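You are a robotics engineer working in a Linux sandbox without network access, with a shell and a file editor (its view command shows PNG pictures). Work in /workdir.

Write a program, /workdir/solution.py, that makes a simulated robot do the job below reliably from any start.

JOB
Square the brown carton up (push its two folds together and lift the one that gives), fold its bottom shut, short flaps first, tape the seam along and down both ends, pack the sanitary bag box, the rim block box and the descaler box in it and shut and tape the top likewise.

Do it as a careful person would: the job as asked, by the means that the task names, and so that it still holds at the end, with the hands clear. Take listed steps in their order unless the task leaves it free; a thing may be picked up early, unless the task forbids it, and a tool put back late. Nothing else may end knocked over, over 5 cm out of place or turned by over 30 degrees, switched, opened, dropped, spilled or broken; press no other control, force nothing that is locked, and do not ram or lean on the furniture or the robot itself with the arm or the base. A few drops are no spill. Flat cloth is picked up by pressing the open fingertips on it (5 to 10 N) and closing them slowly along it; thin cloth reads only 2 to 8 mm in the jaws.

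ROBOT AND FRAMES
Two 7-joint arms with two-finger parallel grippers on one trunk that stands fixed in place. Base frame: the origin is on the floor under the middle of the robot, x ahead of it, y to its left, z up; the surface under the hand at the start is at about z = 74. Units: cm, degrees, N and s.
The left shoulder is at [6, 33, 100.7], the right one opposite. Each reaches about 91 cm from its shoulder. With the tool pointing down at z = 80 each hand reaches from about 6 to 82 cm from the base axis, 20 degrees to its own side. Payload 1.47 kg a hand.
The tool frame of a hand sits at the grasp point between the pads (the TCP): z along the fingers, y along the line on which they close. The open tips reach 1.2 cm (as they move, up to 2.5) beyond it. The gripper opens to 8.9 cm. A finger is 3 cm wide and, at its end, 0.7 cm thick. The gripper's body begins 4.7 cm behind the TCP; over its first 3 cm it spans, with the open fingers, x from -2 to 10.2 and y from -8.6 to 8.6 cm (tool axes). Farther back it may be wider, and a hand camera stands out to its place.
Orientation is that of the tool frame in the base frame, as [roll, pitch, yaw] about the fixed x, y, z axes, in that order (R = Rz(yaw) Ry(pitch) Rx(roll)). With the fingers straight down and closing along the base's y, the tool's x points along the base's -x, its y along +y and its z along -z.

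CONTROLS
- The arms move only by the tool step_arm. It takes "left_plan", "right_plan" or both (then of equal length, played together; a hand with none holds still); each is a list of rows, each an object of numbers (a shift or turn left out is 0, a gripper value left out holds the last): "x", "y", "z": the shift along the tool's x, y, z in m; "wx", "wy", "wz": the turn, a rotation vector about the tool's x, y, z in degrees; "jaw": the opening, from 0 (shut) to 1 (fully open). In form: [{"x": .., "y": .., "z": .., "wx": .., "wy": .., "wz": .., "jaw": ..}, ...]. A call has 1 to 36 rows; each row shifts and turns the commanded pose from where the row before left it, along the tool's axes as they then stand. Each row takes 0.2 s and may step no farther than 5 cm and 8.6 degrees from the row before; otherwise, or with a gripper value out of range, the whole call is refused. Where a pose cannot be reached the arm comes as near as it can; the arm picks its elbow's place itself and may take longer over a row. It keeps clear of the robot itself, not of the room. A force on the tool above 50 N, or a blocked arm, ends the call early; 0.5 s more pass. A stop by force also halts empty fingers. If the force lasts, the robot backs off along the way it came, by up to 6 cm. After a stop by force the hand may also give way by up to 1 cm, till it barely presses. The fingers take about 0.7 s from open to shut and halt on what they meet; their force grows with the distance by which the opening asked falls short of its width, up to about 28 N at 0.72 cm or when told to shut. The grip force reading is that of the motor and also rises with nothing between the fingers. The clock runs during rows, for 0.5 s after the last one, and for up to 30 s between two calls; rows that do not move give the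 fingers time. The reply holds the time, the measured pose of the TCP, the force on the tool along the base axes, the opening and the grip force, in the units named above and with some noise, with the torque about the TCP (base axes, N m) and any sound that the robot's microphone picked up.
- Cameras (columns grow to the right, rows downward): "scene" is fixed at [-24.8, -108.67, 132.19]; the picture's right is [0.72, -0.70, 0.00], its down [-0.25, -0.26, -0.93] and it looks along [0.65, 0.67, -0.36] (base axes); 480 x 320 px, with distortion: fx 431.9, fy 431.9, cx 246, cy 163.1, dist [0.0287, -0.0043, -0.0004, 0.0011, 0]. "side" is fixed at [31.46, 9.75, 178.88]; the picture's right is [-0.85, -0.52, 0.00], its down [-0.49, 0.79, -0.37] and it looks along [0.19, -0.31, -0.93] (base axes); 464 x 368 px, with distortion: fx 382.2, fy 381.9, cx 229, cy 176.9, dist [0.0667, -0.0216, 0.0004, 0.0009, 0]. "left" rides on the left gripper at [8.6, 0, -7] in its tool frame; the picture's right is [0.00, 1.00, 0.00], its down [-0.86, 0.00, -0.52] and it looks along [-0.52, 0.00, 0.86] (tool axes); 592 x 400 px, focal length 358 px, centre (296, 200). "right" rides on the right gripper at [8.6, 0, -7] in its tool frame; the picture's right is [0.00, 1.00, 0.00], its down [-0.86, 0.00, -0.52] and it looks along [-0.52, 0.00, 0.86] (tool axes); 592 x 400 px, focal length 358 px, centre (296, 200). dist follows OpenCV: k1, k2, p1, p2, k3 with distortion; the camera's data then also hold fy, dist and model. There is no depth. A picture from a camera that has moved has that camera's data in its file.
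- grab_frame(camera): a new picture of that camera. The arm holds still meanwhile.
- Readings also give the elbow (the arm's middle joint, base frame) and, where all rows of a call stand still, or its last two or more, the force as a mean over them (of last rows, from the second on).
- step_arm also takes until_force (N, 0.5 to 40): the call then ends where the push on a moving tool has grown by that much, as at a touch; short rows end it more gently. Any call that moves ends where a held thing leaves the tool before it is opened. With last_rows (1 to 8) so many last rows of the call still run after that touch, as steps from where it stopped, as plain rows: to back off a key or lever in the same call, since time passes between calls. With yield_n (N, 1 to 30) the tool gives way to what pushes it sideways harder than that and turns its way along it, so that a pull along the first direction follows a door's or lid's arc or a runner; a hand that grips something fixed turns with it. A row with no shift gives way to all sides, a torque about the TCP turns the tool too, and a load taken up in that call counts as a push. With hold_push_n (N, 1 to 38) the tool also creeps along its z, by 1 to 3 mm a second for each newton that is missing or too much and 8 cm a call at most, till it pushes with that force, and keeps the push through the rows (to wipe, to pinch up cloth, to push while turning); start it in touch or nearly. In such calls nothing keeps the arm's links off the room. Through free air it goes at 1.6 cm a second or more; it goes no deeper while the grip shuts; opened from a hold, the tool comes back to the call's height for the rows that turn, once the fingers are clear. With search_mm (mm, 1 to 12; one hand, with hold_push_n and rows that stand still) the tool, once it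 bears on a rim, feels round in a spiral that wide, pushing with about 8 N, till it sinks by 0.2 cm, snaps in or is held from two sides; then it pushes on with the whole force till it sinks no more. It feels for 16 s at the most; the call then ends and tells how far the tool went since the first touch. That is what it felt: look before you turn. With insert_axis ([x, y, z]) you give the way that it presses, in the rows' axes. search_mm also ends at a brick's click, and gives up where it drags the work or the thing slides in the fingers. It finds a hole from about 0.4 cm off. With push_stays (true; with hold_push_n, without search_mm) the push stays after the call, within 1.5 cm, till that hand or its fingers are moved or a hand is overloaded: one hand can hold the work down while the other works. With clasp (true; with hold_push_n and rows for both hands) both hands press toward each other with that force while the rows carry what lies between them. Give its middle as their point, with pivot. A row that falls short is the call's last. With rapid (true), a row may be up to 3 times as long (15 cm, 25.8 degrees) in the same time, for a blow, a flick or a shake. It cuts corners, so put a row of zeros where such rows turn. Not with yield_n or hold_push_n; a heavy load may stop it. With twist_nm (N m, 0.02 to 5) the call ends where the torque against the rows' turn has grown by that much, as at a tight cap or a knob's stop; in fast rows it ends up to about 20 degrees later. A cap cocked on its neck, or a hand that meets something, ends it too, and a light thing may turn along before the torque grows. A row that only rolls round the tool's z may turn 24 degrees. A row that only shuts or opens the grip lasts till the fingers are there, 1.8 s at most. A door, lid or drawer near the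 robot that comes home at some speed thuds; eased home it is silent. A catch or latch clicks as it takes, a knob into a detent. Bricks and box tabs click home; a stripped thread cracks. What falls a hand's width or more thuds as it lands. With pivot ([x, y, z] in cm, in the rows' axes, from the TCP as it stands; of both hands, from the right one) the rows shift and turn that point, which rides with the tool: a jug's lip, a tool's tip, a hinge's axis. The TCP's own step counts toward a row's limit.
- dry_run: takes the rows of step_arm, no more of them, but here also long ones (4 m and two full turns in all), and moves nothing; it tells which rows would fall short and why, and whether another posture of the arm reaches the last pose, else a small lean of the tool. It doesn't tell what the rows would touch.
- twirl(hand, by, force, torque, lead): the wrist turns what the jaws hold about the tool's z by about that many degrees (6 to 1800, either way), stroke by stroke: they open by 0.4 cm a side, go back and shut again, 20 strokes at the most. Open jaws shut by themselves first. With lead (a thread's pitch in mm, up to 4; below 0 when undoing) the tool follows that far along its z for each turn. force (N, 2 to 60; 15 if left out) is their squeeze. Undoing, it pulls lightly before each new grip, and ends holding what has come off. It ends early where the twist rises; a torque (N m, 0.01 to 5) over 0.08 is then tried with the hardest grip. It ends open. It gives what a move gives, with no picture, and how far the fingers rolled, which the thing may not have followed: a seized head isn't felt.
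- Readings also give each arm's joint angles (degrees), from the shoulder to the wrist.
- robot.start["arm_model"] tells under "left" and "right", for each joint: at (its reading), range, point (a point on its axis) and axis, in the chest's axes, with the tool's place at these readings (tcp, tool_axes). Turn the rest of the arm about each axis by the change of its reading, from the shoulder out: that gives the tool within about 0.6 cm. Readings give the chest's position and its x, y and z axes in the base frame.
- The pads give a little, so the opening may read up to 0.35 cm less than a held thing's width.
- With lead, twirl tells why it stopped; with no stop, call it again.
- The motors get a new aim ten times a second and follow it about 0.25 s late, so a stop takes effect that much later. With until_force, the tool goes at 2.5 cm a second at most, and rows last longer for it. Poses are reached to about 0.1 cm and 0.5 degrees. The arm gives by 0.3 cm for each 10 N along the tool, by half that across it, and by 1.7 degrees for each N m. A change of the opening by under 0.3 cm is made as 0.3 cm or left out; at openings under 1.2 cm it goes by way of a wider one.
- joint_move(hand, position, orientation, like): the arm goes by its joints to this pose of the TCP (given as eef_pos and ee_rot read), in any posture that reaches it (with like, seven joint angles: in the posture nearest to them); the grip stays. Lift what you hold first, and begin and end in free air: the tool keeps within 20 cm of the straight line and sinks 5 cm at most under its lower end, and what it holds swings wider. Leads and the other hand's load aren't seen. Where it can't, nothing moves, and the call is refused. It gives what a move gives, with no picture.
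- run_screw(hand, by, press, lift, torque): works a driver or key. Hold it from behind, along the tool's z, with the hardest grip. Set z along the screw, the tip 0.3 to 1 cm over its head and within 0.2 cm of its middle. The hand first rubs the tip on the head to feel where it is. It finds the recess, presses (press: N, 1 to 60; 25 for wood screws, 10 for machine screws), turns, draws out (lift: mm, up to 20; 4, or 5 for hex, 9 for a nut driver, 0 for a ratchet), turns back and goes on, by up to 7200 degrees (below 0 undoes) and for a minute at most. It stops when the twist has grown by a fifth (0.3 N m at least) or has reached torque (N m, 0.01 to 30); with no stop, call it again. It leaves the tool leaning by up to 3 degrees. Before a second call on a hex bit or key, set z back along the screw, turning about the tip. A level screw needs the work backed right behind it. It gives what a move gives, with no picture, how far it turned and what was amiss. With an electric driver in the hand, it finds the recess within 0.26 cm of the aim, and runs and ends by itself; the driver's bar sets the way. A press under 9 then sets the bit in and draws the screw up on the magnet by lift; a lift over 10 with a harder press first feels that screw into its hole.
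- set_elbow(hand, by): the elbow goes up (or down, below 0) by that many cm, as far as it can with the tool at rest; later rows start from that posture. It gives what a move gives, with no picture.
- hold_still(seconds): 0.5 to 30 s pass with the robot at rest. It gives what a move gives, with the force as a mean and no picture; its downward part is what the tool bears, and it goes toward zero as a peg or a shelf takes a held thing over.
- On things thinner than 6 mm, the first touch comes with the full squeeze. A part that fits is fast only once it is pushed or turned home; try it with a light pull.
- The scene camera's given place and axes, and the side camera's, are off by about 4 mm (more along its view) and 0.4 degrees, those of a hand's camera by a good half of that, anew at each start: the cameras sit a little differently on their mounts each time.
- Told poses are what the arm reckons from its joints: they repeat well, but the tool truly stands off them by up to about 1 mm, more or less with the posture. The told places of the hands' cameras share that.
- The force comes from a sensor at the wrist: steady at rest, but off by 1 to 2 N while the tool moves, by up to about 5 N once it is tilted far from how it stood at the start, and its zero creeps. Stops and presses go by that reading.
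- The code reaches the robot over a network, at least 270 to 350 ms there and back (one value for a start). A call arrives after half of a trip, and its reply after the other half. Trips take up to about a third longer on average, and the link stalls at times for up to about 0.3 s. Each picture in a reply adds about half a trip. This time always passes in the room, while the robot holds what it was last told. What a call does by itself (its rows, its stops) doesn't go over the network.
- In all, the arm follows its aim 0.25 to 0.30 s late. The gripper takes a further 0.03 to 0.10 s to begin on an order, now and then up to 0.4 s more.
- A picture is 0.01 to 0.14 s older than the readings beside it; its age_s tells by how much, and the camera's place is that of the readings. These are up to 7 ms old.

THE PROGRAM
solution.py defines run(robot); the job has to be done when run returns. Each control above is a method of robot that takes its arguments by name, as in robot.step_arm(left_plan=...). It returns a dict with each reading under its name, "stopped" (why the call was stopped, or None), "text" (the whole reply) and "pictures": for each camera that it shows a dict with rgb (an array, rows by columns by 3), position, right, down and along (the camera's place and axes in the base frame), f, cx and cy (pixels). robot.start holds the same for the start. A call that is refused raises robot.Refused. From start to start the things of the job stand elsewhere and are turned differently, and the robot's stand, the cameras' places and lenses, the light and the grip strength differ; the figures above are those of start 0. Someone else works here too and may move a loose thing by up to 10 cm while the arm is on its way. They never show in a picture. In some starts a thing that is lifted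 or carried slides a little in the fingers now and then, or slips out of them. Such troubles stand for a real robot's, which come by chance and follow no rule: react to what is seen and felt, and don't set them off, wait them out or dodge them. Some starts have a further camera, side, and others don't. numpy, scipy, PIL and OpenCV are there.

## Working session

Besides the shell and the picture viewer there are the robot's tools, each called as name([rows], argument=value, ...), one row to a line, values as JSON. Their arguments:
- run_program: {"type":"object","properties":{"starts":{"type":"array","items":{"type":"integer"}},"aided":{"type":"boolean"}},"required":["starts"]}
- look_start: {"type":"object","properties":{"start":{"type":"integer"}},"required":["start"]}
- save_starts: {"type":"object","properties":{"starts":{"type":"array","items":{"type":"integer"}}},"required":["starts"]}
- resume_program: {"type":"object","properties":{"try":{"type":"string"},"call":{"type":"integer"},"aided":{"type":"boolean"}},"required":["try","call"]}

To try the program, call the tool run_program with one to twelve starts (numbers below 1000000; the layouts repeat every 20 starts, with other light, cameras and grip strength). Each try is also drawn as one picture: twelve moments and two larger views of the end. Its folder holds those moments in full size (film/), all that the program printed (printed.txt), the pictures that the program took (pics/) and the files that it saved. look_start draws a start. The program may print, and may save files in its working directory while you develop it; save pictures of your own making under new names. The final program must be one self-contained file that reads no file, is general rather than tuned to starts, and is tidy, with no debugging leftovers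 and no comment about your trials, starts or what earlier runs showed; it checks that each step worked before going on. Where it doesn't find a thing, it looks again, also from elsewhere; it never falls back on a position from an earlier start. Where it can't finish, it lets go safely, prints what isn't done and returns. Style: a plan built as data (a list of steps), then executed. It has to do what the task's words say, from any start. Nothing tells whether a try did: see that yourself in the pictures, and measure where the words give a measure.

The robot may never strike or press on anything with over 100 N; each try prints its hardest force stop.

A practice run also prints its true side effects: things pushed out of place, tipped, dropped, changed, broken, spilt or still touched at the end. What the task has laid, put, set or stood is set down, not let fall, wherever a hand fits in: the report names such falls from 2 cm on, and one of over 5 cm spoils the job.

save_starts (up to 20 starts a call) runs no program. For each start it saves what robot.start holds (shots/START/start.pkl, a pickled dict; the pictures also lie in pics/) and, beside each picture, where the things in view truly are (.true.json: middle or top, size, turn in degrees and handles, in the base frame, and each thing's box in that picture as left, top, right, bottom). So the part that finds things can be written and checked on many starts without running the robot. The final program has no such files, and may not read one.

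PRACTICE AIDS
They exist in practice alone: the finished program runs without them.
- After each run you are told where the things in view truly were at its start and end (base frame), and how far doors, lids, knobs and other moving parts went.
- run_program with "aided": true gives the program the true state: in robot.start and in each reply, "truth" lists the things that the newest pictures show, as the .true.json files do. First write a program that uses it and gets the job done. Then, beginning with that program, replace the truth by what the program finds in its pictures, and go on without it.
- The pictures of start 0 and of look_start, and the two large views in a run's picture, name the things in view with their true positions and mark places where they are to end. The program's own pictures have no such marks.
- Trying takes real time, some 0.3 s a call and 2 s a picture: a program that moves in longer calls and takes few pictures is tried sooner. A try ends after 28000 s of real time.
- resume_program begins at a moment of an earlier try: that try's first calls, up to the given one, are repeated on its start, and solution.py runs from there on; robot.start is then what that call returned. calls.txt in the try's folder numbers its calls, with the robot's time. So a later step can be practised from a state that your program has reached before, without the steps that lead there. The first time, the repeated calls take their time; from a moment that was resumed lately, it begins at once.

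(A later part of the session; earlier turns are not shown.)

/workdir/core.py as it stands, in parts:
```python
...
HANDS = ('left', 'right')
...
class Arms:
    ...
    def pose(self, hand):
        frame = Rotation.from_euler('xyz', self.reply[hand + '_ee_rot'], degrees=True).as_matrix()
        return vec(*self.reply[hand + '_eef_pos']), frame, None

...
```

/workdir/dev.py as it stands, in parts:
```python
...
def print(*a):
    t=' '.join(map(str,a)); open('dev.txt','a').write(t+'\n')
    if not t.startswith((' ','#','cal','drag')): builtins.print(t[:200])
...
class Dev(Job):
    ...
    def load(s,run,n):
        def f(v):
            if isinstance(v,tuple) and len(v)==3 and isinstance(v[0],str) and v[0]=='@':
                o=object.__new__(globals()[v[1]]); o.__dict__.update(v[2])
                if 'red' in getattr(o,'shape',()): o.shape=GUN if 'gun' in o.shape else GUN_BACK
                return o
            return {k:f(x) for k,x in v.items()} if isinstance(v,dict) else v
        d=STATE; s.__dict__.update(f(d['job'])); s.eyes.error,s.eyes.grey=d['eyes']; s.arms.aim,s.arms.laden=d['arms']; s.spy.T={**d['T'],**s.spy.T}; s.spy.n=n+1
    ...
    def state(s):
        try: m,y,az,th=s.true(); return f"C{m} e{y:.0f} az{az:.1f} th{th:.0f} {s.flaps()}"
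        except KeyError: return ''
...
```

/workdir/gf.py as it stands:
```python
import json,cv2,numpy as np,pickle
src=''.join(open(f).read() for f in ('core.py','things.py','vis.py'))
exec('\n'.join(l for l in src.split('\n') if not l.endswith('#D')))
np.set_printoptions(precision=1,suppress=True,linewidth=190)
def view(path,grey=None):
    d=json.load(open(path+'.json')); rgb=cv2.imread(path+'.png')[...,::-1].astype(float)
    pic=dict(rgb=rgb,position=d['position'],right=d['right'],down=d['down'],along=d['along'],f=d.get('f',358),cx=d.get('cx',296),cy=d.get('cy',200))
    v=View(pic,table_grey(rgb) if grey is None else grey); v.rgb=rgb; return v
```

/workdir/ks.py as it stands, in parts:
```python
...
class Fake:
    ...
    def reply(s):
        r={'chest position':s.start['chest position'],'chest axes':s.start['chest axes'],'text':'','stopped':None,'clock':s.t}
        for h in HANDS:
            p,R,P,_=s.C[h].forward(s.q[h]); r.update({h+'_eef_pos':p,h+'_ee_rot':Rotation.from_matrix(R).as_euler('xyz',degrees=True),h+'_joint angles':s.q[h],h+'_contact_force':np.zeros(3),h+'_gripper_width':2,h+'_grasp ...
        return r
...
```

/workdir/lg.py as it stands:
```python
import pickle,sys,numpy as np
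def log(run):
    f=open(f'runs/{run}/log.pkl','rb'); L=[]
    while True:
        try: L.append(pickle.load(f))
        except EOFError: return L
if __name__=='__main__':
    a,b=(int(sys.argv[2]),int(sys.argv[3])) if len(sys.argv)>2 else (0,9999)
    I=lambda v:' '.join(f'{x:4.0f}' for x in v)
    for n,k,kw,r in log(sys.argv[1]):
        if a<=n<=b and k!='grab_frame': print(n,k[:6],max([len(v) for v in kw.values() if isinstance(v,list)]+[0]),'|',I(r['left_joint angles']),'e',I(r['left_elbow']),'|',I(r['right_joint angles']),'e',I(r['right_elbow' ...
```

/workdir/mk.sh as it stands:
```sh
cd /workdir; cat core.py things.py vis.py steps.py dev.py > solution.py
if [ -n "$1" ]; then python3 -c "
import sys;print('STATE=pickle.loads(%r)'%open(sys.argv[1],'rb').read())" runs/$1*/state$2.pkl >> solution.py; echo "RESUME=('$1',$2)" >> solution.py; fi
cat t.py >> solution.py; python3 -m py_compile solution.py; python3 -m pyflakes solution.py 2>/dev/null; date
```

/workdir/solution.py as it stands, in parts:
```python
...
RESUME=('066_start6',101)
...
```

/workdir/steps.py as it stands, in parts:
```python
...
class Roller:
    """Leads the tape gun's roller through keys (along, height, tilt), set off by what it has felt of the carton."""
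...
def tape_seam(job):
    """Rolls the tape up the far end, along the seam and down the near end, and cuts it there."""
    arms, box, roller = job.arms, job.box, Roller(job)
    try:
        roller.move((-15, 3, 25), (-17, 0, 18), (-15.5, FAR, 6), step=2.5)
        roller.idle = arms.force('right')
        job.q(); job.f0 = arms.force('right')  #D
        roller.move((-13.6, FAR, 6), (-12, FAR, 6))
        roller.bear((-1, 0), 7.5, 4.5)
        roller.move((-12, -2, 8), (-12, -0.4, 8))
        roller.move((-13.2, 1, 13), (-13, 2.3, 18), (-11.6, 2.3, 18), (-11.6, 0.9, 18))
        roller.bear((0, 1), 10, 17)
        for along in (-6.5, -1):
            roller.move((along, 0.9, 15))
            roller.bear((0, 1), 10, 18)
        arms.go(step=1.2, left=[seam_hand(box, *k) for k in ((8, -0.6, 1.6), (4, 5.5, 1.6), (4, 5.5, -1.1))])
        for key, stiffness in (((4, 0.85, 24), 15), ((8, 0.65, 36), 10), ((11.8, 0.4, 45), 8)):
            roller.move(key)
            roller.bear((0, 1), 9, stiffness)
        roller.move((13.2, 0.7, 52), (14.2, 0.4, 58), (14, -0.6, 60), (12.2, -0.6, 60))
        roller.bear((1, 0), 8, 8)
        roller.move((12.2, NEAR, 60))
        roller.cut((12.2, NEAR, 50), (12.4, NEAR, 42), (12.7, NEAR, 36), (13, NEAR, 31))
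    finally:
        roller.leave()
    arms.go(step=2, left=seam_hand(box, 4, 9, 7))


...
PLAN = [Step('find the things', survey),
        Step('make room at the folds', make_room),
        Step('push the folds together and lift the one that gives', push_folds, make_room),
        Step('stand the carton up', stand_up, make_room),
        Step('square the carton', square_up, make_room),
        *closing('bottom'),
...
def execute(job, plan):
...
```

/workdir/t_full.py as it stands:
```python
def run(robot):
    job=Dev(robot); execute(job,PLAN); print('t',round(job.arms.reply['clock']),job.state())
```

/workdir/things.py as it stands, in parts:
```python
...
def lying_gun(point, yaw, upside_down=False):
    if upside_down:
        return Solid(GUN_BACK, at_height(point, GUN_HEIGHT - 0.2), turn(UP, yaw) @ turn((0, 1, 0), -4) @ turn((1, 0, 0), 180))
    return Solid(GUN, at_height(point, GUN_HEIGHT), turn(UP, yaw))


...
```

```bash
cd /workdir; cat dev.py; cat sn.py; cat ew.py
```

```text
import pickle, traceback, time
np.set_printoptions(precision=1, suppress=True, linewidth=170)
ARM_MODEL={'left': {'at': [38.24, -15.62, -1.5, 117.59, -0.4, 78.04, -143.08], 'range': [[-175.0, 175.0], [-116.0, 118.0], [-175.0, 175.0], [-3.0, 181.0], [-175.0, 175.0], [-95.0, 178.0], [-175.0, 175.0]], 'point': [[6.0, 33.0, 0.0], [6.0, 33.0, 0.0], [-0.2, 37.88, 28.22], [3.86, 34.86, 29.63], [31.98, 13.83, 30.11], [31.98, 13.83, 30.11], [38.05, 9.27, 20.4]], 'axis': [[0.0, 0.0, -1.0], [0.619, 0.7854, 0.0], [0.2115, -0.1667, -0.9631], [0.599, 0.8007, -0.0071], [-0.7825, 0.5871, 0.2075], [0.6001, 0.7999, -0.0002], [0.0004, 0.0, 1.0]], 'slides': [False, False, False, False, False, False, False], 'tcp': [38.05, 9.27, 5.42], 'tool_axes': [[-1.0, -0.0008, 0.0004], [-0.0008, 1.0, 0.0], [-0.0004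, 0.0, -1.0]]}, 'right': {'at': [81.67, -28.91, -46.37, 114.3, -20.56, 86.78, -139.69], 'range': [[-175.0, 175.0], [-116.0, 118.0], [-175.0, 175.0], [-3.0, 181.0], [-175.0, 175.0], [-95.0, 178.0], [-175.0, 175.0]], 'point': [[6.0, -33.0, 0.0], [6.0, -33.0, 0.0], [3.95, -47.02, 25.65], [8.17, -44.43, 27.4], [36.31, -24.11, 32.72], [36.31, -24.11, 32.72], [42.11, -19.2, 23.02]], 'axis': [[0.0, 0.0, 1.0], [-0.9895, 0.1448, 0.0], [-0.07, -0.4784, 0.8754], [-0.591, 0.7268, 0.3499], [0.7612, 0.6461, -0.0562], [-0.6471, 0.7624, -0.0008], [0.0005, -0.0006, -1.0]], 'slides': [False, False, False, False, False, False, False], 'tcp': [42.11, -19.21, 8.04], 'tool_axes': [[-1.0, -0.0003, -0.0005], [-0.0003, 1.0, -0.0006], [0.0005, -0.0006, -1.0]]}}
import builtins
def print(*a):
    t=' '.join(map(str,a)); open('dev.txt','a').write(t+'\n')
    if not t.startswith((' ','#','cal','drag')): builtins.print(t[:200])
class Spy:
    """robot wrapper that keeps the truth"""
    def __init__(s,robot):
        s.r=robot; s.T={}; s.start=dict(robot.start); s.start.setdefault('arm_model',ARM_MODEL); s.start.setdefault('pictures',{}); s.Refused=robot.Refused; s.keep(robot.start); s.n=0
    def keep(s,r):
        for t in r.get('truth') or []: s.T[t['name'].replace('brown carton ','')]=t
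        if r.get('stopped') and 'left the tool' not in r['stopped']: print('   STOP',r['stopped'][:150])
        return r
    def __getattr__(s,k):
        f=getattr(s.r,k)
        def g(**kw):
            s.n+=1; r=s.keep(f(**kw))
            pickle.dump((s.n,k,kw,{a:b for a,b in r.items() if a not in ('pictures','truth')}),open('log.pkl','ab')); return r
        return g
class Dev(Job):
    def __init__(s,robot):
        s.spy=Spy(robot); Job.__init__(s,s.spy); s.f0=np.zeros(3); s.k=0
    def save(s):
        f=lambda v:('@',type(v).__name__,v.__dict__) if isinstance(v,(Solid,Carton)) else {k:f(x) for k,x in v.items()} if isinstance(v,dict) else v
        pickle.dump(dict(job=f({k:v for k,v in s.__dict__.items() if k not in('arms','eyes','spy')}),eyes=(s.eyes.error,s.eyes.grey),arms=(s.arms.aim,s.arms.laden),T=s.spy.T),open(f'state{s.spy.n}.pkl','wb'))
    def load(s,run,n):
        def f(v):
            if isinstance(v,tuple) and len(v)==3 and isinstance(v[0],str) and v[0]=='@':
                o=object.__new__(globals()[v[1]]); o.__dict__.update(v[2])
                if 'red' in getattr(o,'shape',()): o.shape=GUN if 'gun' in o.shape else GUN_BACK
                return o
            return {k:f(x) for k,x in v.items()} if isinstance(v,dict) else v
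        d=STATE; s.__dict__.update(f(d['job'])); s.eyes.error,s.eyes.grey=d['eyes']; s.arms.aim,s.arms.laden=d['arms']; s.spy.T={**d['T'],**s.spy.T}; s.spy.n=n+1
    def begin(s,what): print(f"## {what} call {s.spy.n} t={s.arms.reply['clock']:.0f}")
    def failed(s): s.note('trouble'); s.q(); s.spy.grab_frame(camera='side' if 'side' in s.spy.start['pictures'] else 'scene')
    def true(s):
        T=s.spy.T; k=vec(*T['back wall']['centre']); f=vec(*T['brown carton']['centre']); a=-vec(*T['back wall']['axis'])
        e=vec(*T['back wall']['pivot'])-k; e=unit(e-a*(a@e))
        return (f+k)/2,bearing(e)%360,a[2],T['left wall']['now']
    def flaps(s):
        T=s.spy.T
        return ' '.join(e[0]+':'+','.join(str(int(T[f'{w} {e} flap']['now'])) if f'{w} {e} flap' in T else '?' for w in ('front','right','back','left')) for e in ('bottom','top'))
    def state(s):
        try: m,y,az,th=s.true(); return f"C{m} e{y:.0f} az{az:.1f} th{th:.0f} {s.flaps()}"
        except KeyError: return ''
    def note(s,tag):
        A=s.arms
        print(f"  {tag} {A.reply['clock']:.0f} L{A.force('left').round().astype(int)} R{A.force('right').round().astype(int)} w{A.opening('left'):.1f},{A.opening('right'):.1f}",s.state(),A.sounds[7:60])
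    def q(s): print('   q',s.arms.joints('left').round().astype(int),s.arms.joints('right').round().astype(int))
    def dump(s,tag,views,thing):
        s.k+=1
        pickle.dump(dict(views=[dict(rgb=v.rgb,place=v.place,frame=v.frame,known=np.packbits(v.known)) for v in views],grey=s.eyes.grey,T=s.spy.T),open(f'd{s.k:02d}_{tag}.pkl','wb'))
        ims=[]
        for v in views:
            im=v.rgb[...,::-1].copy(); im[v.known==0]//=2
            for bodies in thing.bodies().values():
                cv2.drawContours(im,cv2.findContours(v.outline(bodies),cv2.RETR_LIST,cv2.CHAIN_APPROX_NONE)[0],-1,(0,255,0),1)
            ims.append(im)
        cv2.imwrite(f'o{s.k:02d}_{tag}.jpg',np.hstack(ims))
    def saw(s,views=None,all=False):
        b=s.box; s.dump(b.stance,views or s.eyes.views,b)
        try: m,y,az,th=s.true(); err=f'err{(b.middle-m)[:2].round(2)} {wrap(b.yaw-y,180):.1f}'
        except KeyError: err=''
        print(f"  saw{s.k} {b.stance} a{b.agreement:.2f} {err}",(f'th{b.angle:.0f} {b.flaps.round().astype(int)}' if b.stance!='flat' else ''),'|',s.state())
        if all:
            for n,g in (*s.goods.items(),('red tape gun',s.gun)): s.saw_thing(n,g)
    def saw_thing(s,n,g):
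        t=s.spy.T.get(n)
        print(f"  {n[:8]} {g.middle} {g.yaw:.0f} a{g.agreement:.2f}",f"err{(g.middle-t['centre']).round(2)} {wrap(g.yaw-t['yaw'],180):.1f}" if t else '')
    def roller(s,key,off=''):
        A=s.arms; box=s.box; p,R,_=A.pose('right'); g=s.gun_grasp; x=p+R@g[1].T@(ROLLER-g[0])-box.rim(0,0,0); B=np.array([box.e,box.near,UP]); f=A.force('right')-s.f0
        try: m,y,az,th=s.true(); d=f'box{(B@(m-box.middle))[:2]} {wrap(y-box.yaw,180):.0f}'
        except KeyError: d=''
        t=s.spy.T.get('red tape gun'); ga=''
        if t:
            c=vec(*t['centre']); u=unit(c-vec(*t['handles'][0])); ga=f"gun{np.degrees(np.arcsin(u@box.near)):.0f}"
        print('  ',key,off[:2],'at',B@x,'F',B@f,'Ty',round(R[:,1]@A.reply['right_ft_torque'],2),'L',A.force('left')[2],d,ga,A.sounds[7:50])
    def hang(s,tag):
        A=s.arms; p,R,_=A.pose('right'); s.spy.grab_frame(camera='side' if 'side' in s.spy.start['pictures'] else 'scene'); t=s.spy.T.get('red tape gun'); c=vec(*t['centre']); u=unit(c-vec(*t['handles'][0]))
        print('  hang',tag,p,'F',A.force('right'),'Ty',round(R[:,1]@A.reply['right_ft_torque'],2),'w',A.opening('right'),'gun',c,'u',(u*10).round(1),t['yaw'],t['tilt'],A.joints('right').round().astype(int),A.sounds[7:40])
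    def inhand(s,g,g0=GUN_GRASP,name='red tape gun'):
        h=s.eyes.held; t=s.spy.T.get(name)
        pitch=lambda g: np.degrees(np.arctan2(abs(g[1][0,2]),-g[1][2,2]))
        print(f'  inhand a{h.agreement:.2f}',(f'{g[0].round(2)} {pitch(g):.1f} nominal {g0[0].round(2)} {pitch(g0):.1f}' if g else None),f"err{(h.frame.T@(h.middle-t['centre'])).round(2)}" if t else '', (h.frame.T@(h.point(vec(-9.3,-1.75,0))-t['handles'][0])).round(2) if t and 'handles' in t else '')
import sys,re
from lg import log
for run in sys.argv[1:]:
    L=log(run); d=open(f'runs/{run}/dev.txt').read().split('\n')
    marks=[(l,int(re.search(r'call (\d+)',l).group(1))) for l in d if l.startswith('##')]
    for (l,a),(_,b) in zip(marks,marks[1:]):
        if 'tape the' in l:
            out=[]
            for n,k,kw,r in L:
                if a<n<=b+3:
                    h=[x[7:] for x in r.get('text','').split('\n') if x.startswith('heard')]
                    out.append(''.join(w.strip()[0] for w in h[0].split(',')).replace('s','S') if h else '.')
            print(run[4:],l[12:18],' '.join(out))
exec(open('/workdir/gf.py').read())
import sys,glob
def ends(f):
    d=pickle.load(open(f,'rb')); T=d['T']; k=vec(*T['back wall']['centre']); fr=vec(*T['brown carton']['centre']); m=(k+fr)/2
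    e=vec(*T['back wall']['pivot'])-k; e[2]=0; e=unit(e); e=e*np.sign(e@heading(240)); n=np.cross(e,UP); ims=[]
    for v,s in zip(d['views'],(-1,1)):
        A,H=np.meshgrid(np.arange(-5,5,1/20),np.arange(6,-6,-1/20)); P=m+s*12.35*e+A[...,None]*n+H[...,None]*UP
        L=(P-v['place'])@v['frame'].T; px=(vec(295.5,199.5)+358.4*L[...,:2]/L[...,2:]).astype(np.float32)
        im=cv2.remap(v['rgb'].astype(np.float32),px[...,0],px[...,1],cv2.INTER_CUBIC); im=cv2.GaussianBlur(im,(0,0),2)+3
        t=np.log(im[...,0]/im[...,2]); t=np.clip((t-np.median(t[30:,:35]))*350+60,0,255).astype(np.uint8); t=cv2.cvtColor(t,cv2.COLOR_GRAY2BGR)
        for h in range(-5,6): cv2.line(t,(0,int((6-h)*20)),(20 if h%5 else 40,int((6-h)*20)),(0,255,0),1)
        cv2.putText(t,f[5:-9].replace('_start','/'),(45,235),0,0.45,(0,255,255),1); ims.append(t)
    return np.hstack(ims)
ims=[ends(f) for r in sys.argv[1:] for f in sorted(glob.glob(f'runs/{r}/d*_ends.pkl'))]
while len(ims)%3: ims.append(0*ims[0])
cv2.imwrite('v/a.png',np.vstack([np.hstack(ims[i:i+3]) for i in range(0,len(ims),3)]))
```

```bash
cd /workdir; python3 - <<'E'
s=open('steps.py').read()
s=s.replace("""    arms, box, roller = job.arms, job.box, Roller(job)
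    try:""","""    arms, box, roller = job.arms, job.box, Roller(job)
    far, near = -4.35, -3.7
    try:""")
s=s.replace('FAR','far').replace('NEAR','near')
open('steps.py','w').write(s)
E
grep -n "far, near\|far, 6\|near, 60" steps.py
cat > t.py <<'E'
def run(robot):
    job=Dev(robot); job.load(*RESUME); job.gun_place=lying_gun(job.gun_place.middle,job.gun_place.yaw) if getattr(job,'gun_place',None) else None
    print(job.gun_place and (job.gun_place.middle,job.gun_place.yaw))
E
ls runs | tail -8; ls runs/067*; cat runs/067*/dev.txt | head -30; ls old
```

```text
497:    far, near = -4.35, -3.7
499:        roller.move((-15, 3, 25), (-17, 0, 18), (-15.5, far, 6), step=2.5)
502:        roller.move((-13.6, far, 6), (-12, far, 6))
516:        roller.move((12.2, near, 60))
066_start18
066_start19
066_start2
066_start4
066_start5
066_start6
067_start1
068_start6
calls.txt
d28_upright.pkl
d29_upright.pkl
d30_upright.pkl
d31_ends.pkl
dev.txt
film
film.png
log.pkl
o28_upright.jpg
o29_upright.jpg
o30_upright.jpg
o31_ends.jpg
pics
printed.txt
solution.py
state420.pkl
state426.pkl
state436.pkl
state460.pkl
state469.pkl
state479.pkl
## find the tape gun for the top call 388 t=846
  red tape [ 45.3 -60.6  76.7] 76 a0.92 err[0.2 0.2 0. ] -1.2
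   q [  62   24    2  119 -146   34  157] [-47  14  -3 109   1  56  54]
  hang up [ 43.9 -59.2 109.7] F [ 0.  -0.1 -4.9] Ty 0.24 w 2.2 gun [ 46.6 -54.8  95.6] u [ 2.3  2.1 -9.5] 78.0 105 [-37  -3   2  99   0  84  69] 
  hang turned [ 51.6 -55.3 110. ] F [-0.2  0.1 -4.6] Ty 0.27 w 2.2 gun [ 46.9 -53.2  96. ] u [-2.5  2.  -9.5] 176.0 105 [-32   7   6  87   0  87 -22] 
  hang leant [ 55.6 -55.6 109. ] F [-0.2 -0.2 -4.1] Ty -0.19 w 2.2 gun [ 59.8 -54.1  94.7] u [ 3.4  1.6 -9.3] -4.0 71 [-37  -9   8 119  24  41 -39] 
  hang 70 [ 55.7 -55.6 103.9] F [-0.2  0.2 -4. ] Ty -0.21 w 2.2 gun [ 59.8 -54.1  89.6] u [ 3.3  1.6 -9.3] -4.0 71 [-36  -7   8 125  28  33 -44] 
  hang 60 [ 51.2 -55.4 102.6] F [-0.7  0.5  4.9] Ty 0.35 w 2.2 gun [ 56.3 -54.2  88.6] u [ 4.1  1.4 -9. ] -7.0 66 [-36 -14   6 133  28  33 -46] 
  hang 50 [ 47.3 -55.2  99.8] F [-2.  -0.1  4.8] Ty 0.32 w 2.2 gun [ 55.  -54.2  87.2] u [ 6.1  1.3 -7.8] -6.0 52 [-37 -17   5 139  26  34 -47] 
  hang 30 [ 41.1 -54.6  91.8] F [ 0.  -0.4 -0.9] Ty 0.21 w 2.2 gun [ 52.3 -53.8  83.2] u [ 8.8  1.2 -4.7] -4.0 27 [-38 -18   4 150  23  31 -49] 
  hang 15 [ 38.4 -54.5  85.2] F [ 0.9  0.1 -0.4] Ty 0.36 w 2.2 gun [ 50.9 -53.6  79.7] u [ 9.7  1.2 -2. ] -4.0 12 [-38 -11   3 155  22  24 -51] 
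  hang down [ 37.7 -54.6  78.9] F [-3.6  2.6 21.3] Ty 0.16 w 2.2 gun [ 50.5 -53.6  77.3] u [9.9 1.3 1. ] -3.0 6 [-38   1   3 154  20  16 -49] 
  red tape [ 50.2 -53.6  76.9] -3 a0.92 err[ 0.  -0.1  0. ] 0.2
## hold the top flaps shut call 420 t=901
  saw28 upright a0.99 err[-0.1 -0.1] -1.8 th92 [94 90 96 89] | C[ 43.  -17.4  79.2] e226 az1.0 th88 b:90,89,90,89 t:90,90,87,90
  saw29 upright a1.00 err[ 0.  -0.2] -1.5 th92 [89 90 92 90] | C[ 43.  -17.4  79.2] e226 az1.0 th88 b:90,89,90,89 t:90,90,87,90
## take the tape gun for the top call 426 t=910
  red tape [ 50.2 -53.5  76.9] -2 a0.97 err[-0.  0.  0.] 0.6
  inhand a0.99 [-5.9 -1.8  1.4] 55.8 nominal [-5.2 -1.8  0.3] 44.0 err[-0.1  0.   0.6] [ 0.1 -0.   0.5]
## tape the top seam call 436 t=932
   (-15.5, -4.9, 6) [0. 0.] at [-15.7  -0.1  -4.7] F [ 0.4 -0.   0.3] Ty 0.05 L 17.4 box[-0.1  0.1] 2 gun0 
   q [  62   24    3  119 -146   34  158] [-12  30  36  82  17  82  61]
   (-12, -4.9, 6) [0. 0.] at [-13.3  -0.1  -4.6] F [-7.   0.2  0. ] Ty 0.0 L 17.2 box[-0.   0.1] 1 gun0 rip
   (-12, -4.9, 6) [0.1 0. ] at [-13.3  -0.1  -4.6] F [-7.3  0.2  0.1] Ty -0.01 L 17.1 box[-0.   0.1] 1 gun0 
   (-12, -0.4, 8) [0.1 0. ] at [-13.   -0.1   0.1] F [-5.7  0.   2.4] Ty -0.05 L 16.3 box[-0.   0.1] 1 gun0 rip
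   (-11.6, 0.9, 18) [0.1 0. ] at [-11.9   0.    1.3] F [-1.5  0.1  4.4] Ty -0.03 L 16.3 box[-0.   0.1] 1 gun0 rip
   (-11.6, 0.9, 18) [ 0.1 -0.3] at [-12.1  -0.1   1.2] F [-2.3 -0.2  9.3] Ty -0.0 L 16.3 box[-0.   0.1] 1 gun1 
   (-6.5, 0.9, 15) [ 0.1 -0.3] at [-7.  -0.1  1.3] F [-1.4  0.3 11.9] Ty -0.13 L 16.1 box[-0.   0.1] 1 gun1 rip
   (-6.5, 0.9, 15) [ 0.1 -0.2] at [-7.  -0.1  1.3] F [-1.5  0.1 12. ] Ty -0.15 L 16.1 box[-0.   0.1] 1 gun1 
   (-1, 0.9, 15) [ 0.1 -0.2] at [-1.5 -0.2  1.4] F [-1.4  0.  12.1] Ty -0.09 L 16.1 box[-0.   0.1] 1 gun-0 rip, rip
c4
core_ctx8.py
core_ctx9.py
dev_ctx6.py
lib0.py
prim.py
steps_ctx6.py
steps_ctx8.py
steps_ctx9.py
t.py
things_ctx9.py
vis_ctx6.py
vis_ctx8.py
vis_ctx9.py
```

```bash
cd /workdir; tail -5 runs/067*/solution.py | cut -c1-600
```

```text
STATE=pickle.loads(b'\x80\x04\x95\xab,\x00\x00\x00\x00\x00\x00}\x94(\x8c\x03job\x94}\x94(\x8c\x03box\x94\x8c\x01@\x94\x8c\x06Carton\x94}\x94(\x8c\x06stance\x94\x8c\x07upright\x94\x8c\x03yaw\x94\x8c\x16numpy._core.multiarray\x94\x8c\x06scalar\x94\x93\x94\x8c\x05numpy\x94\x8c\x05dtype\x94\x93\x94\x8c\x02f8\x94\x89\x88\x87\x94R\x94(K\x03\x8c\x01<\x94NNNJ\xff\xff\xff\xffJ\xff\xff\xff\xffK\x00t\x94bC\x08\xdc1\x8c\x7f?\x1el@\x94\x86\x94R\x94\x8c\x05angle\x94h\x0ch\x12C\x08\x1e\x97\xd6\xdfd\xe7V@\x94\x86\x94R\x94\x8c\x05flaps\x94h\n\x8c\x0c_reconstruct\x94\x93\x94h\r\x8c\x07ndarray\x94\x93\x94K\x00\x
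RESUME=('066_start1',387)
def run(robot):
    job=Dev(robot); job.load(*RESUME); job.arms.laden.clear(); job.arms.aim={h:job.arms.pose(h) for h in HANDS}; job.gun_grasp=None
    execute(job,PLAN[-6:]); print('t',round(job.arms.reply['clock']),job.state())
```

```bash
cd /workdir; cat > t.py <<'E'
def run(robot):
    job=Dev(robot); job.load(*RESUME); job.arms.laden.clear(); job.arms.aim={h:job.arms.pose(h) for h in HANDS}; job.gun_grasp=None
    execute(job,PLAN[-6:]); print('t',round(job.arms.reply['clock']),job.state())
E
sh mk.sh 066_start1 387; python3 - <<'E'
import pickle,glob
d=pickle.load(open(glob.glob('/workdir/runs/066_start1/state387.pkl')[0],'rb'))
print(d['job'].keys())
E
ls runs | grep 066
```

```text
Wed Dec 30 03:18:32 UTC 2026
dict_keys(['box', 'gun', 'gun_place', 'best_spot', 'spot', 'gun_grasp', 'taken_at', 'clasp', 'goods', 'lifted', 'f0', 'k'])
066_start0
066_start1
066_start10
066_start11
066_start18
066_start19
066_start2
066_start4
066_start5
066_start6
```

resume_program(try="066_start1", call=387, aided=true)

```text
start 1: the program ran to its end; ended at 1017 s after 89 calls; force stops 0; side effects: none; picture: runs/069_start1/film.png
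truly, at the start (base frame, cm): brown carton middle [47.6, -11.6, 74.2], turned -108.0 degrees; sanitary bag box middle [58.8, 11.9, 75.4], turned 88.0 degrees; brown carton inside top [43.4, -10.2, 82.8], turned -108.0 degrees; rim block box middle [33.9, 16.1, 76.0], turned 83.0 degrees; descaler box middle [44.2, 9.6, 76.3], turned 77.0 degrees; brown carton left bottom flap middle [40.2, -5.4, 74.9], turned to 0.0 degrees (shut 90.0, open 0.0); brown carton back wall middle [42.4, -27.7, 75.2], turned to 178.0 degrees (shut 90.0, open 0.0); brown carton left wall middle [48.7, -8.2, 74.9], turned to 2.0 degrees (shut 90.0, open 0.0); brown carton back bottom flap middle [33.4, -24.8, 75.2], turned to 0.0 degrees (shut 90.0, open 0.0); brown carton back top flap middle [51.3, -30.6, 75.2], turned to 0.0 degrees (shut 90.0, open 0.0); brown carton front bottom flap middle [38.7, -8.7, 74.2], turned to 0.0 degrees (shut 90.0, open 0.0); brown carton left top flap middle [57.3, -11.0, 74.9], turned to 0.0 degrees (shut 90.0, open 0.0); brown carton front top flap middle [56.6, -14.5, 74.2], turned to 0.0 degrees (shut 90.0, open 0.0); red tape gun middle [50.7, -53.5, 76.9], turned -4.0 degrees
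truly, at the end (base frame, cm): brown carton middle [48.9, -23.5, 79.2], turned -136.0 degrees; brown carton left top flap middle [48.5, -12.1, 83.9], turned to 90.0 degrees (shut 90.0, open 0.0); brown carton back top flap middle [39.6, -14.4, 84.3], turned to 90.3 degrees (shut 90.0, open 0.0); brown carton right top flap middle [37.0, -22.8, 83.9], turned to 90.0 degrees (shut 90.0, open 0.0); brown carton front top flap middle [45.9, -20.4, 84.3], turned to 90.2 degrees (shut 90.0, open 0.0); brown carton left wall middle [51.5, -9.0, 79.2], turned to 88.3 degrees (shut 90.0, open 0.0); brown carton right wall middle [33.9, -25.8, 79.2], turned to 88.3 degrees (shut 90.0, open 0.0); brown carton back wall middle [36.6, -11.3, 79.2], turned to 91.7 degrees (shut 90.0, open 0.0)
truly, parts that move: brown carton left bottom flap turns from 90 (shut) to 0 (open) degrees: 0 at the start, 0 to 0 on the way, 0 at the end; brown carton back wall turns from 90 (shut) to 0 (open) degrees: 178 at the start, 91.7 to 178 on the way, 91.7 at the end; brown carton left wall turns from 90 (shut) to 0 (open) degrees: 2 at the start, 2 to 88.3 on the way, 88.3 at the end; brown carton back bottom flap turns from 90 (shut) to 0 (open) degrees: 0 at the start, 0 to 0 on the way, 0 at the end; brown carton back top flap turns from 90 (shut) to 0 (open) degrees: 0 at the start, 0 to 90.3 on the way, 90.3 at the end; brown carton front bottom flap turns from 90 (shut) to 0 (open) degrees: 0 at the start, 0 to 0 on the way, 0 at the end; brown carton left top flap turns from 90 (shut) to 0 (open) degrees: 0 at the start, 0 to 90 on the way, 90 at the end; brown carton front top flap turns from 90 (shut) to 0 (open) degrees: 0 at the start, 0 to 90.3 on the way, 90.2 at the end
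The carton is packed, shut and taped.
t 1016 C[ 42.8 -17.4  79.2] e224 az1.0 th88 b:90,89,90,89 t:90,90,90,90
```

```bash
cd /workdir; grep -v "^   (" runs/069*/dev.txt | cut -c1-200; python3 sn.py 069_start1; python3 ew.py 069_start1
```

```text
## find the tape gun for the top call 388 t=846
  red tape [ 45.3 -60.6  76.7] 76 a0.90 err[0.2 0.2 0. ] -1.2
   q [  62   24    2  119 -146   34  157] [-47  14  -2 110   0  56  54]
  hang up [ 43.9 -58.8 109. ] F [-0.1  0.1 -4.6] Ty 0.22 w 2.2 gun [ 46.5 -55.1  95.9] u [ 2.1  1.4 -9.7] 79.0 100 [-35  -4   1 101   0  83  70] 
  hang turned [ 52.1 -55.4 109.4] F [-0.4 -0.1 -4.4] Ty 0.24 w 2.2 gun [ 48.3 -53.3  96.2] u [-1.5  1.9 -9.7] 176.0 100 [-31   7   5  87   0  85 -22] 
  hang leant [ 56.  -55.7 108.2] F [-0.1  0.2 -4.1] Ty -0.23 w 2.2 gun [ 60.  -54.1  95.1] u [ 4.   1.6 -9. ] -4.0 67 [-37  -8   8 120  25  39 -40] 
  hang low [ 38.6 -54.4  83.2] F [-0.9  0.1 -0.7] Ty 0.24 w 2.2 gun [ 49.7 -53.6  78.5] u [ 9.9  1.1 -1.3] -4.0 7 [-38  -7   4 154  21  22 -49] 
   STOP stopped in row 2 (right hand): the force on the tool changed by as much as was asked; the commanded pose now lies on the row's line, as far along as t
  hang down [ 38.4 -54.5  80.2] F [ 0.8 -0.3 -0.8] Ty 0.25 w 2.2 gun [ 49.6 -53.5  76.9] u [9.9 1.2 0. ] -4.0 0 [-38  -1   4 154  21  18 -49] 
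  red tape [ 49.8 -53.5  76.9] -4 a0.94 err[0.2 0.  0. ] 0.5
## hold the top flaps shut call 416 t=900
  saw28 upright a0.99 err[-0.1 -0.2] -1.6 th91 [94 89 96 88] | C[ 43.  -17.4  79.2] e226 az1.0 th88 b:90,89,90,89 t:90,90,87,90
  saw29 upright a1.00 err[ 0.  -0.2] -1.6 th92 [90 90 92 90] | C[ 43.  -17.4  79.2] e226 az1.0 th88 b:90,89,90,89 t:90,90,87,90
## take the tape gun for the top call 423 t=910
  red tape [ 49.6 -53.5  76.9] -3 a0.97 err[ 0. -0.  0.] 0.7
  inhand a0.99 [-5.1 -1.8 -0.2] 47.4 nominal [-5.2 -1.8  0.3] 44.0 err[0.  0.1 0.7] [0.1 0.  0.7]
## tape the top seam call 433 t=931
   q [  62   24    3  118 -145   34  157] [-12  33  36  81  22  85  59]
## put the tape gun back after the top call 457 t=982
  inhand a0.98 [-4.7 -1.8 -0.9] 52.0 nominal [-5.2 -1.8  0.3] 44.0 err[-0.5  0.2  0.9] [-0.5  0.1  1.7]
  gun down 992 L[ 0  0 -1] R[-3  2 16] w0.0,2.2 C[ 42.8 -17.4  79.2] e224 az1.0 th88 b:90,89,90,89 t:90,90,90,90 
  red tape [ 52.  -54.   76.9] -4 a0.94 err[-0.  -0.1  0. ] 0.5
## check the top seam call 466 t=1001
  saw30 upright a0.98 err[-0.1 -0.1] -0.5 th91 [93 89 97 88] | C[ 42.8 -17.4  79.2] e224 az1.0 th88 b:90,89,90,89 t:90,90,90,90
  tape [0.71, 0.7, 0.71, 0.69, 0.71, 0.7, 0.23, 0.48]
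The carton is packed, shut and taped.
t 1016 C[ 42.8 -17.4  79.2] e224 az1.0 th88 b:90,89,90,89 t:90,90,90,90
start1 top se . r . r r . r . rr . . r . rr . rr . r . r . S . . . . .
```

View /workdir/runs/069_start1/film.png

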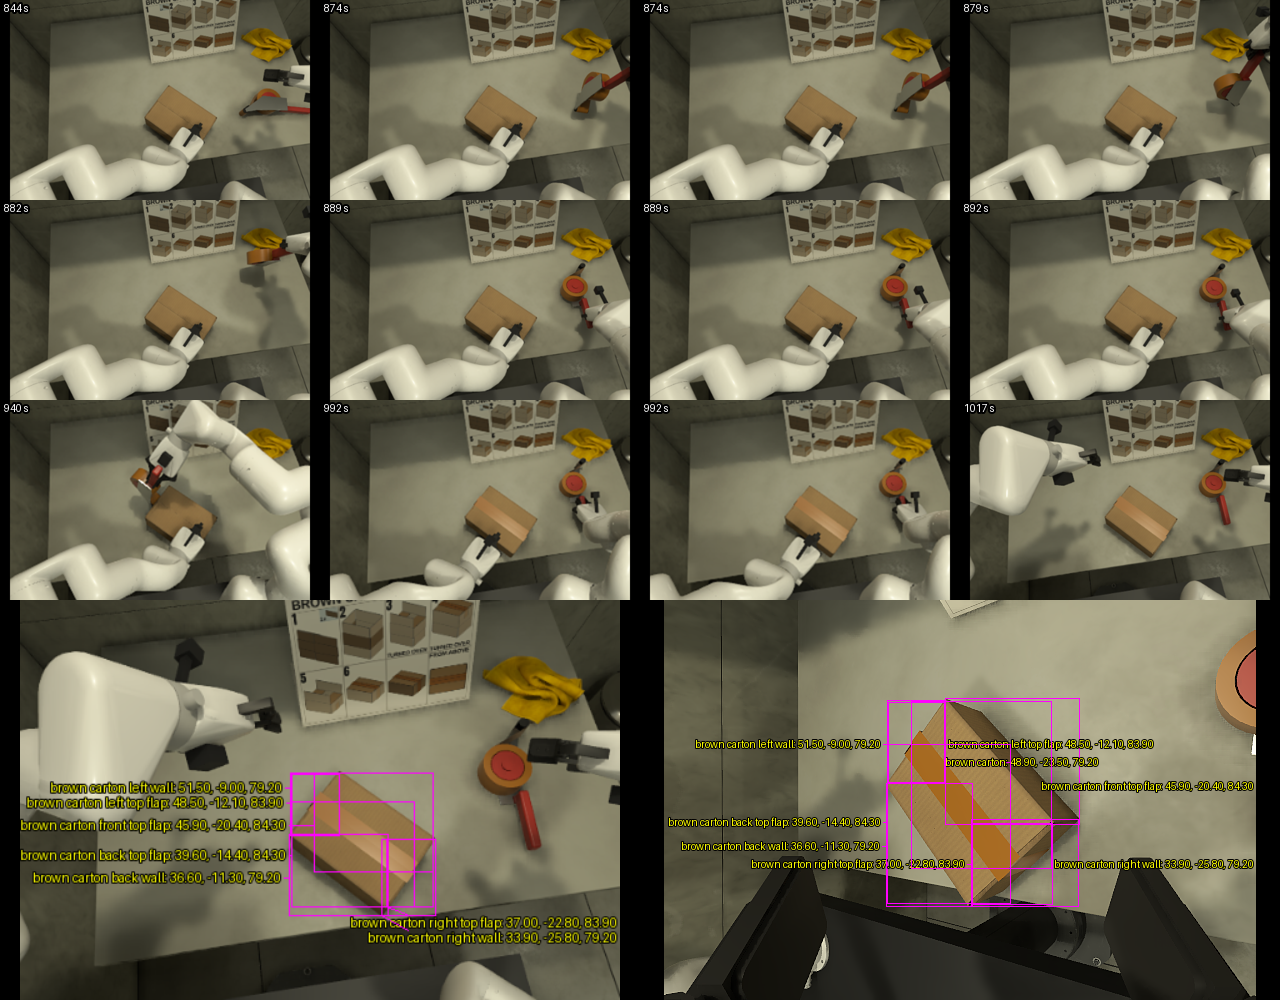

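```bash
cd /workdir; cp t_full.py t.py; sh mk.sh; cp steps.py old/steps_ctx10a.py
```

```text
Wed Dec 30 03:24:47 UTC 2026
```

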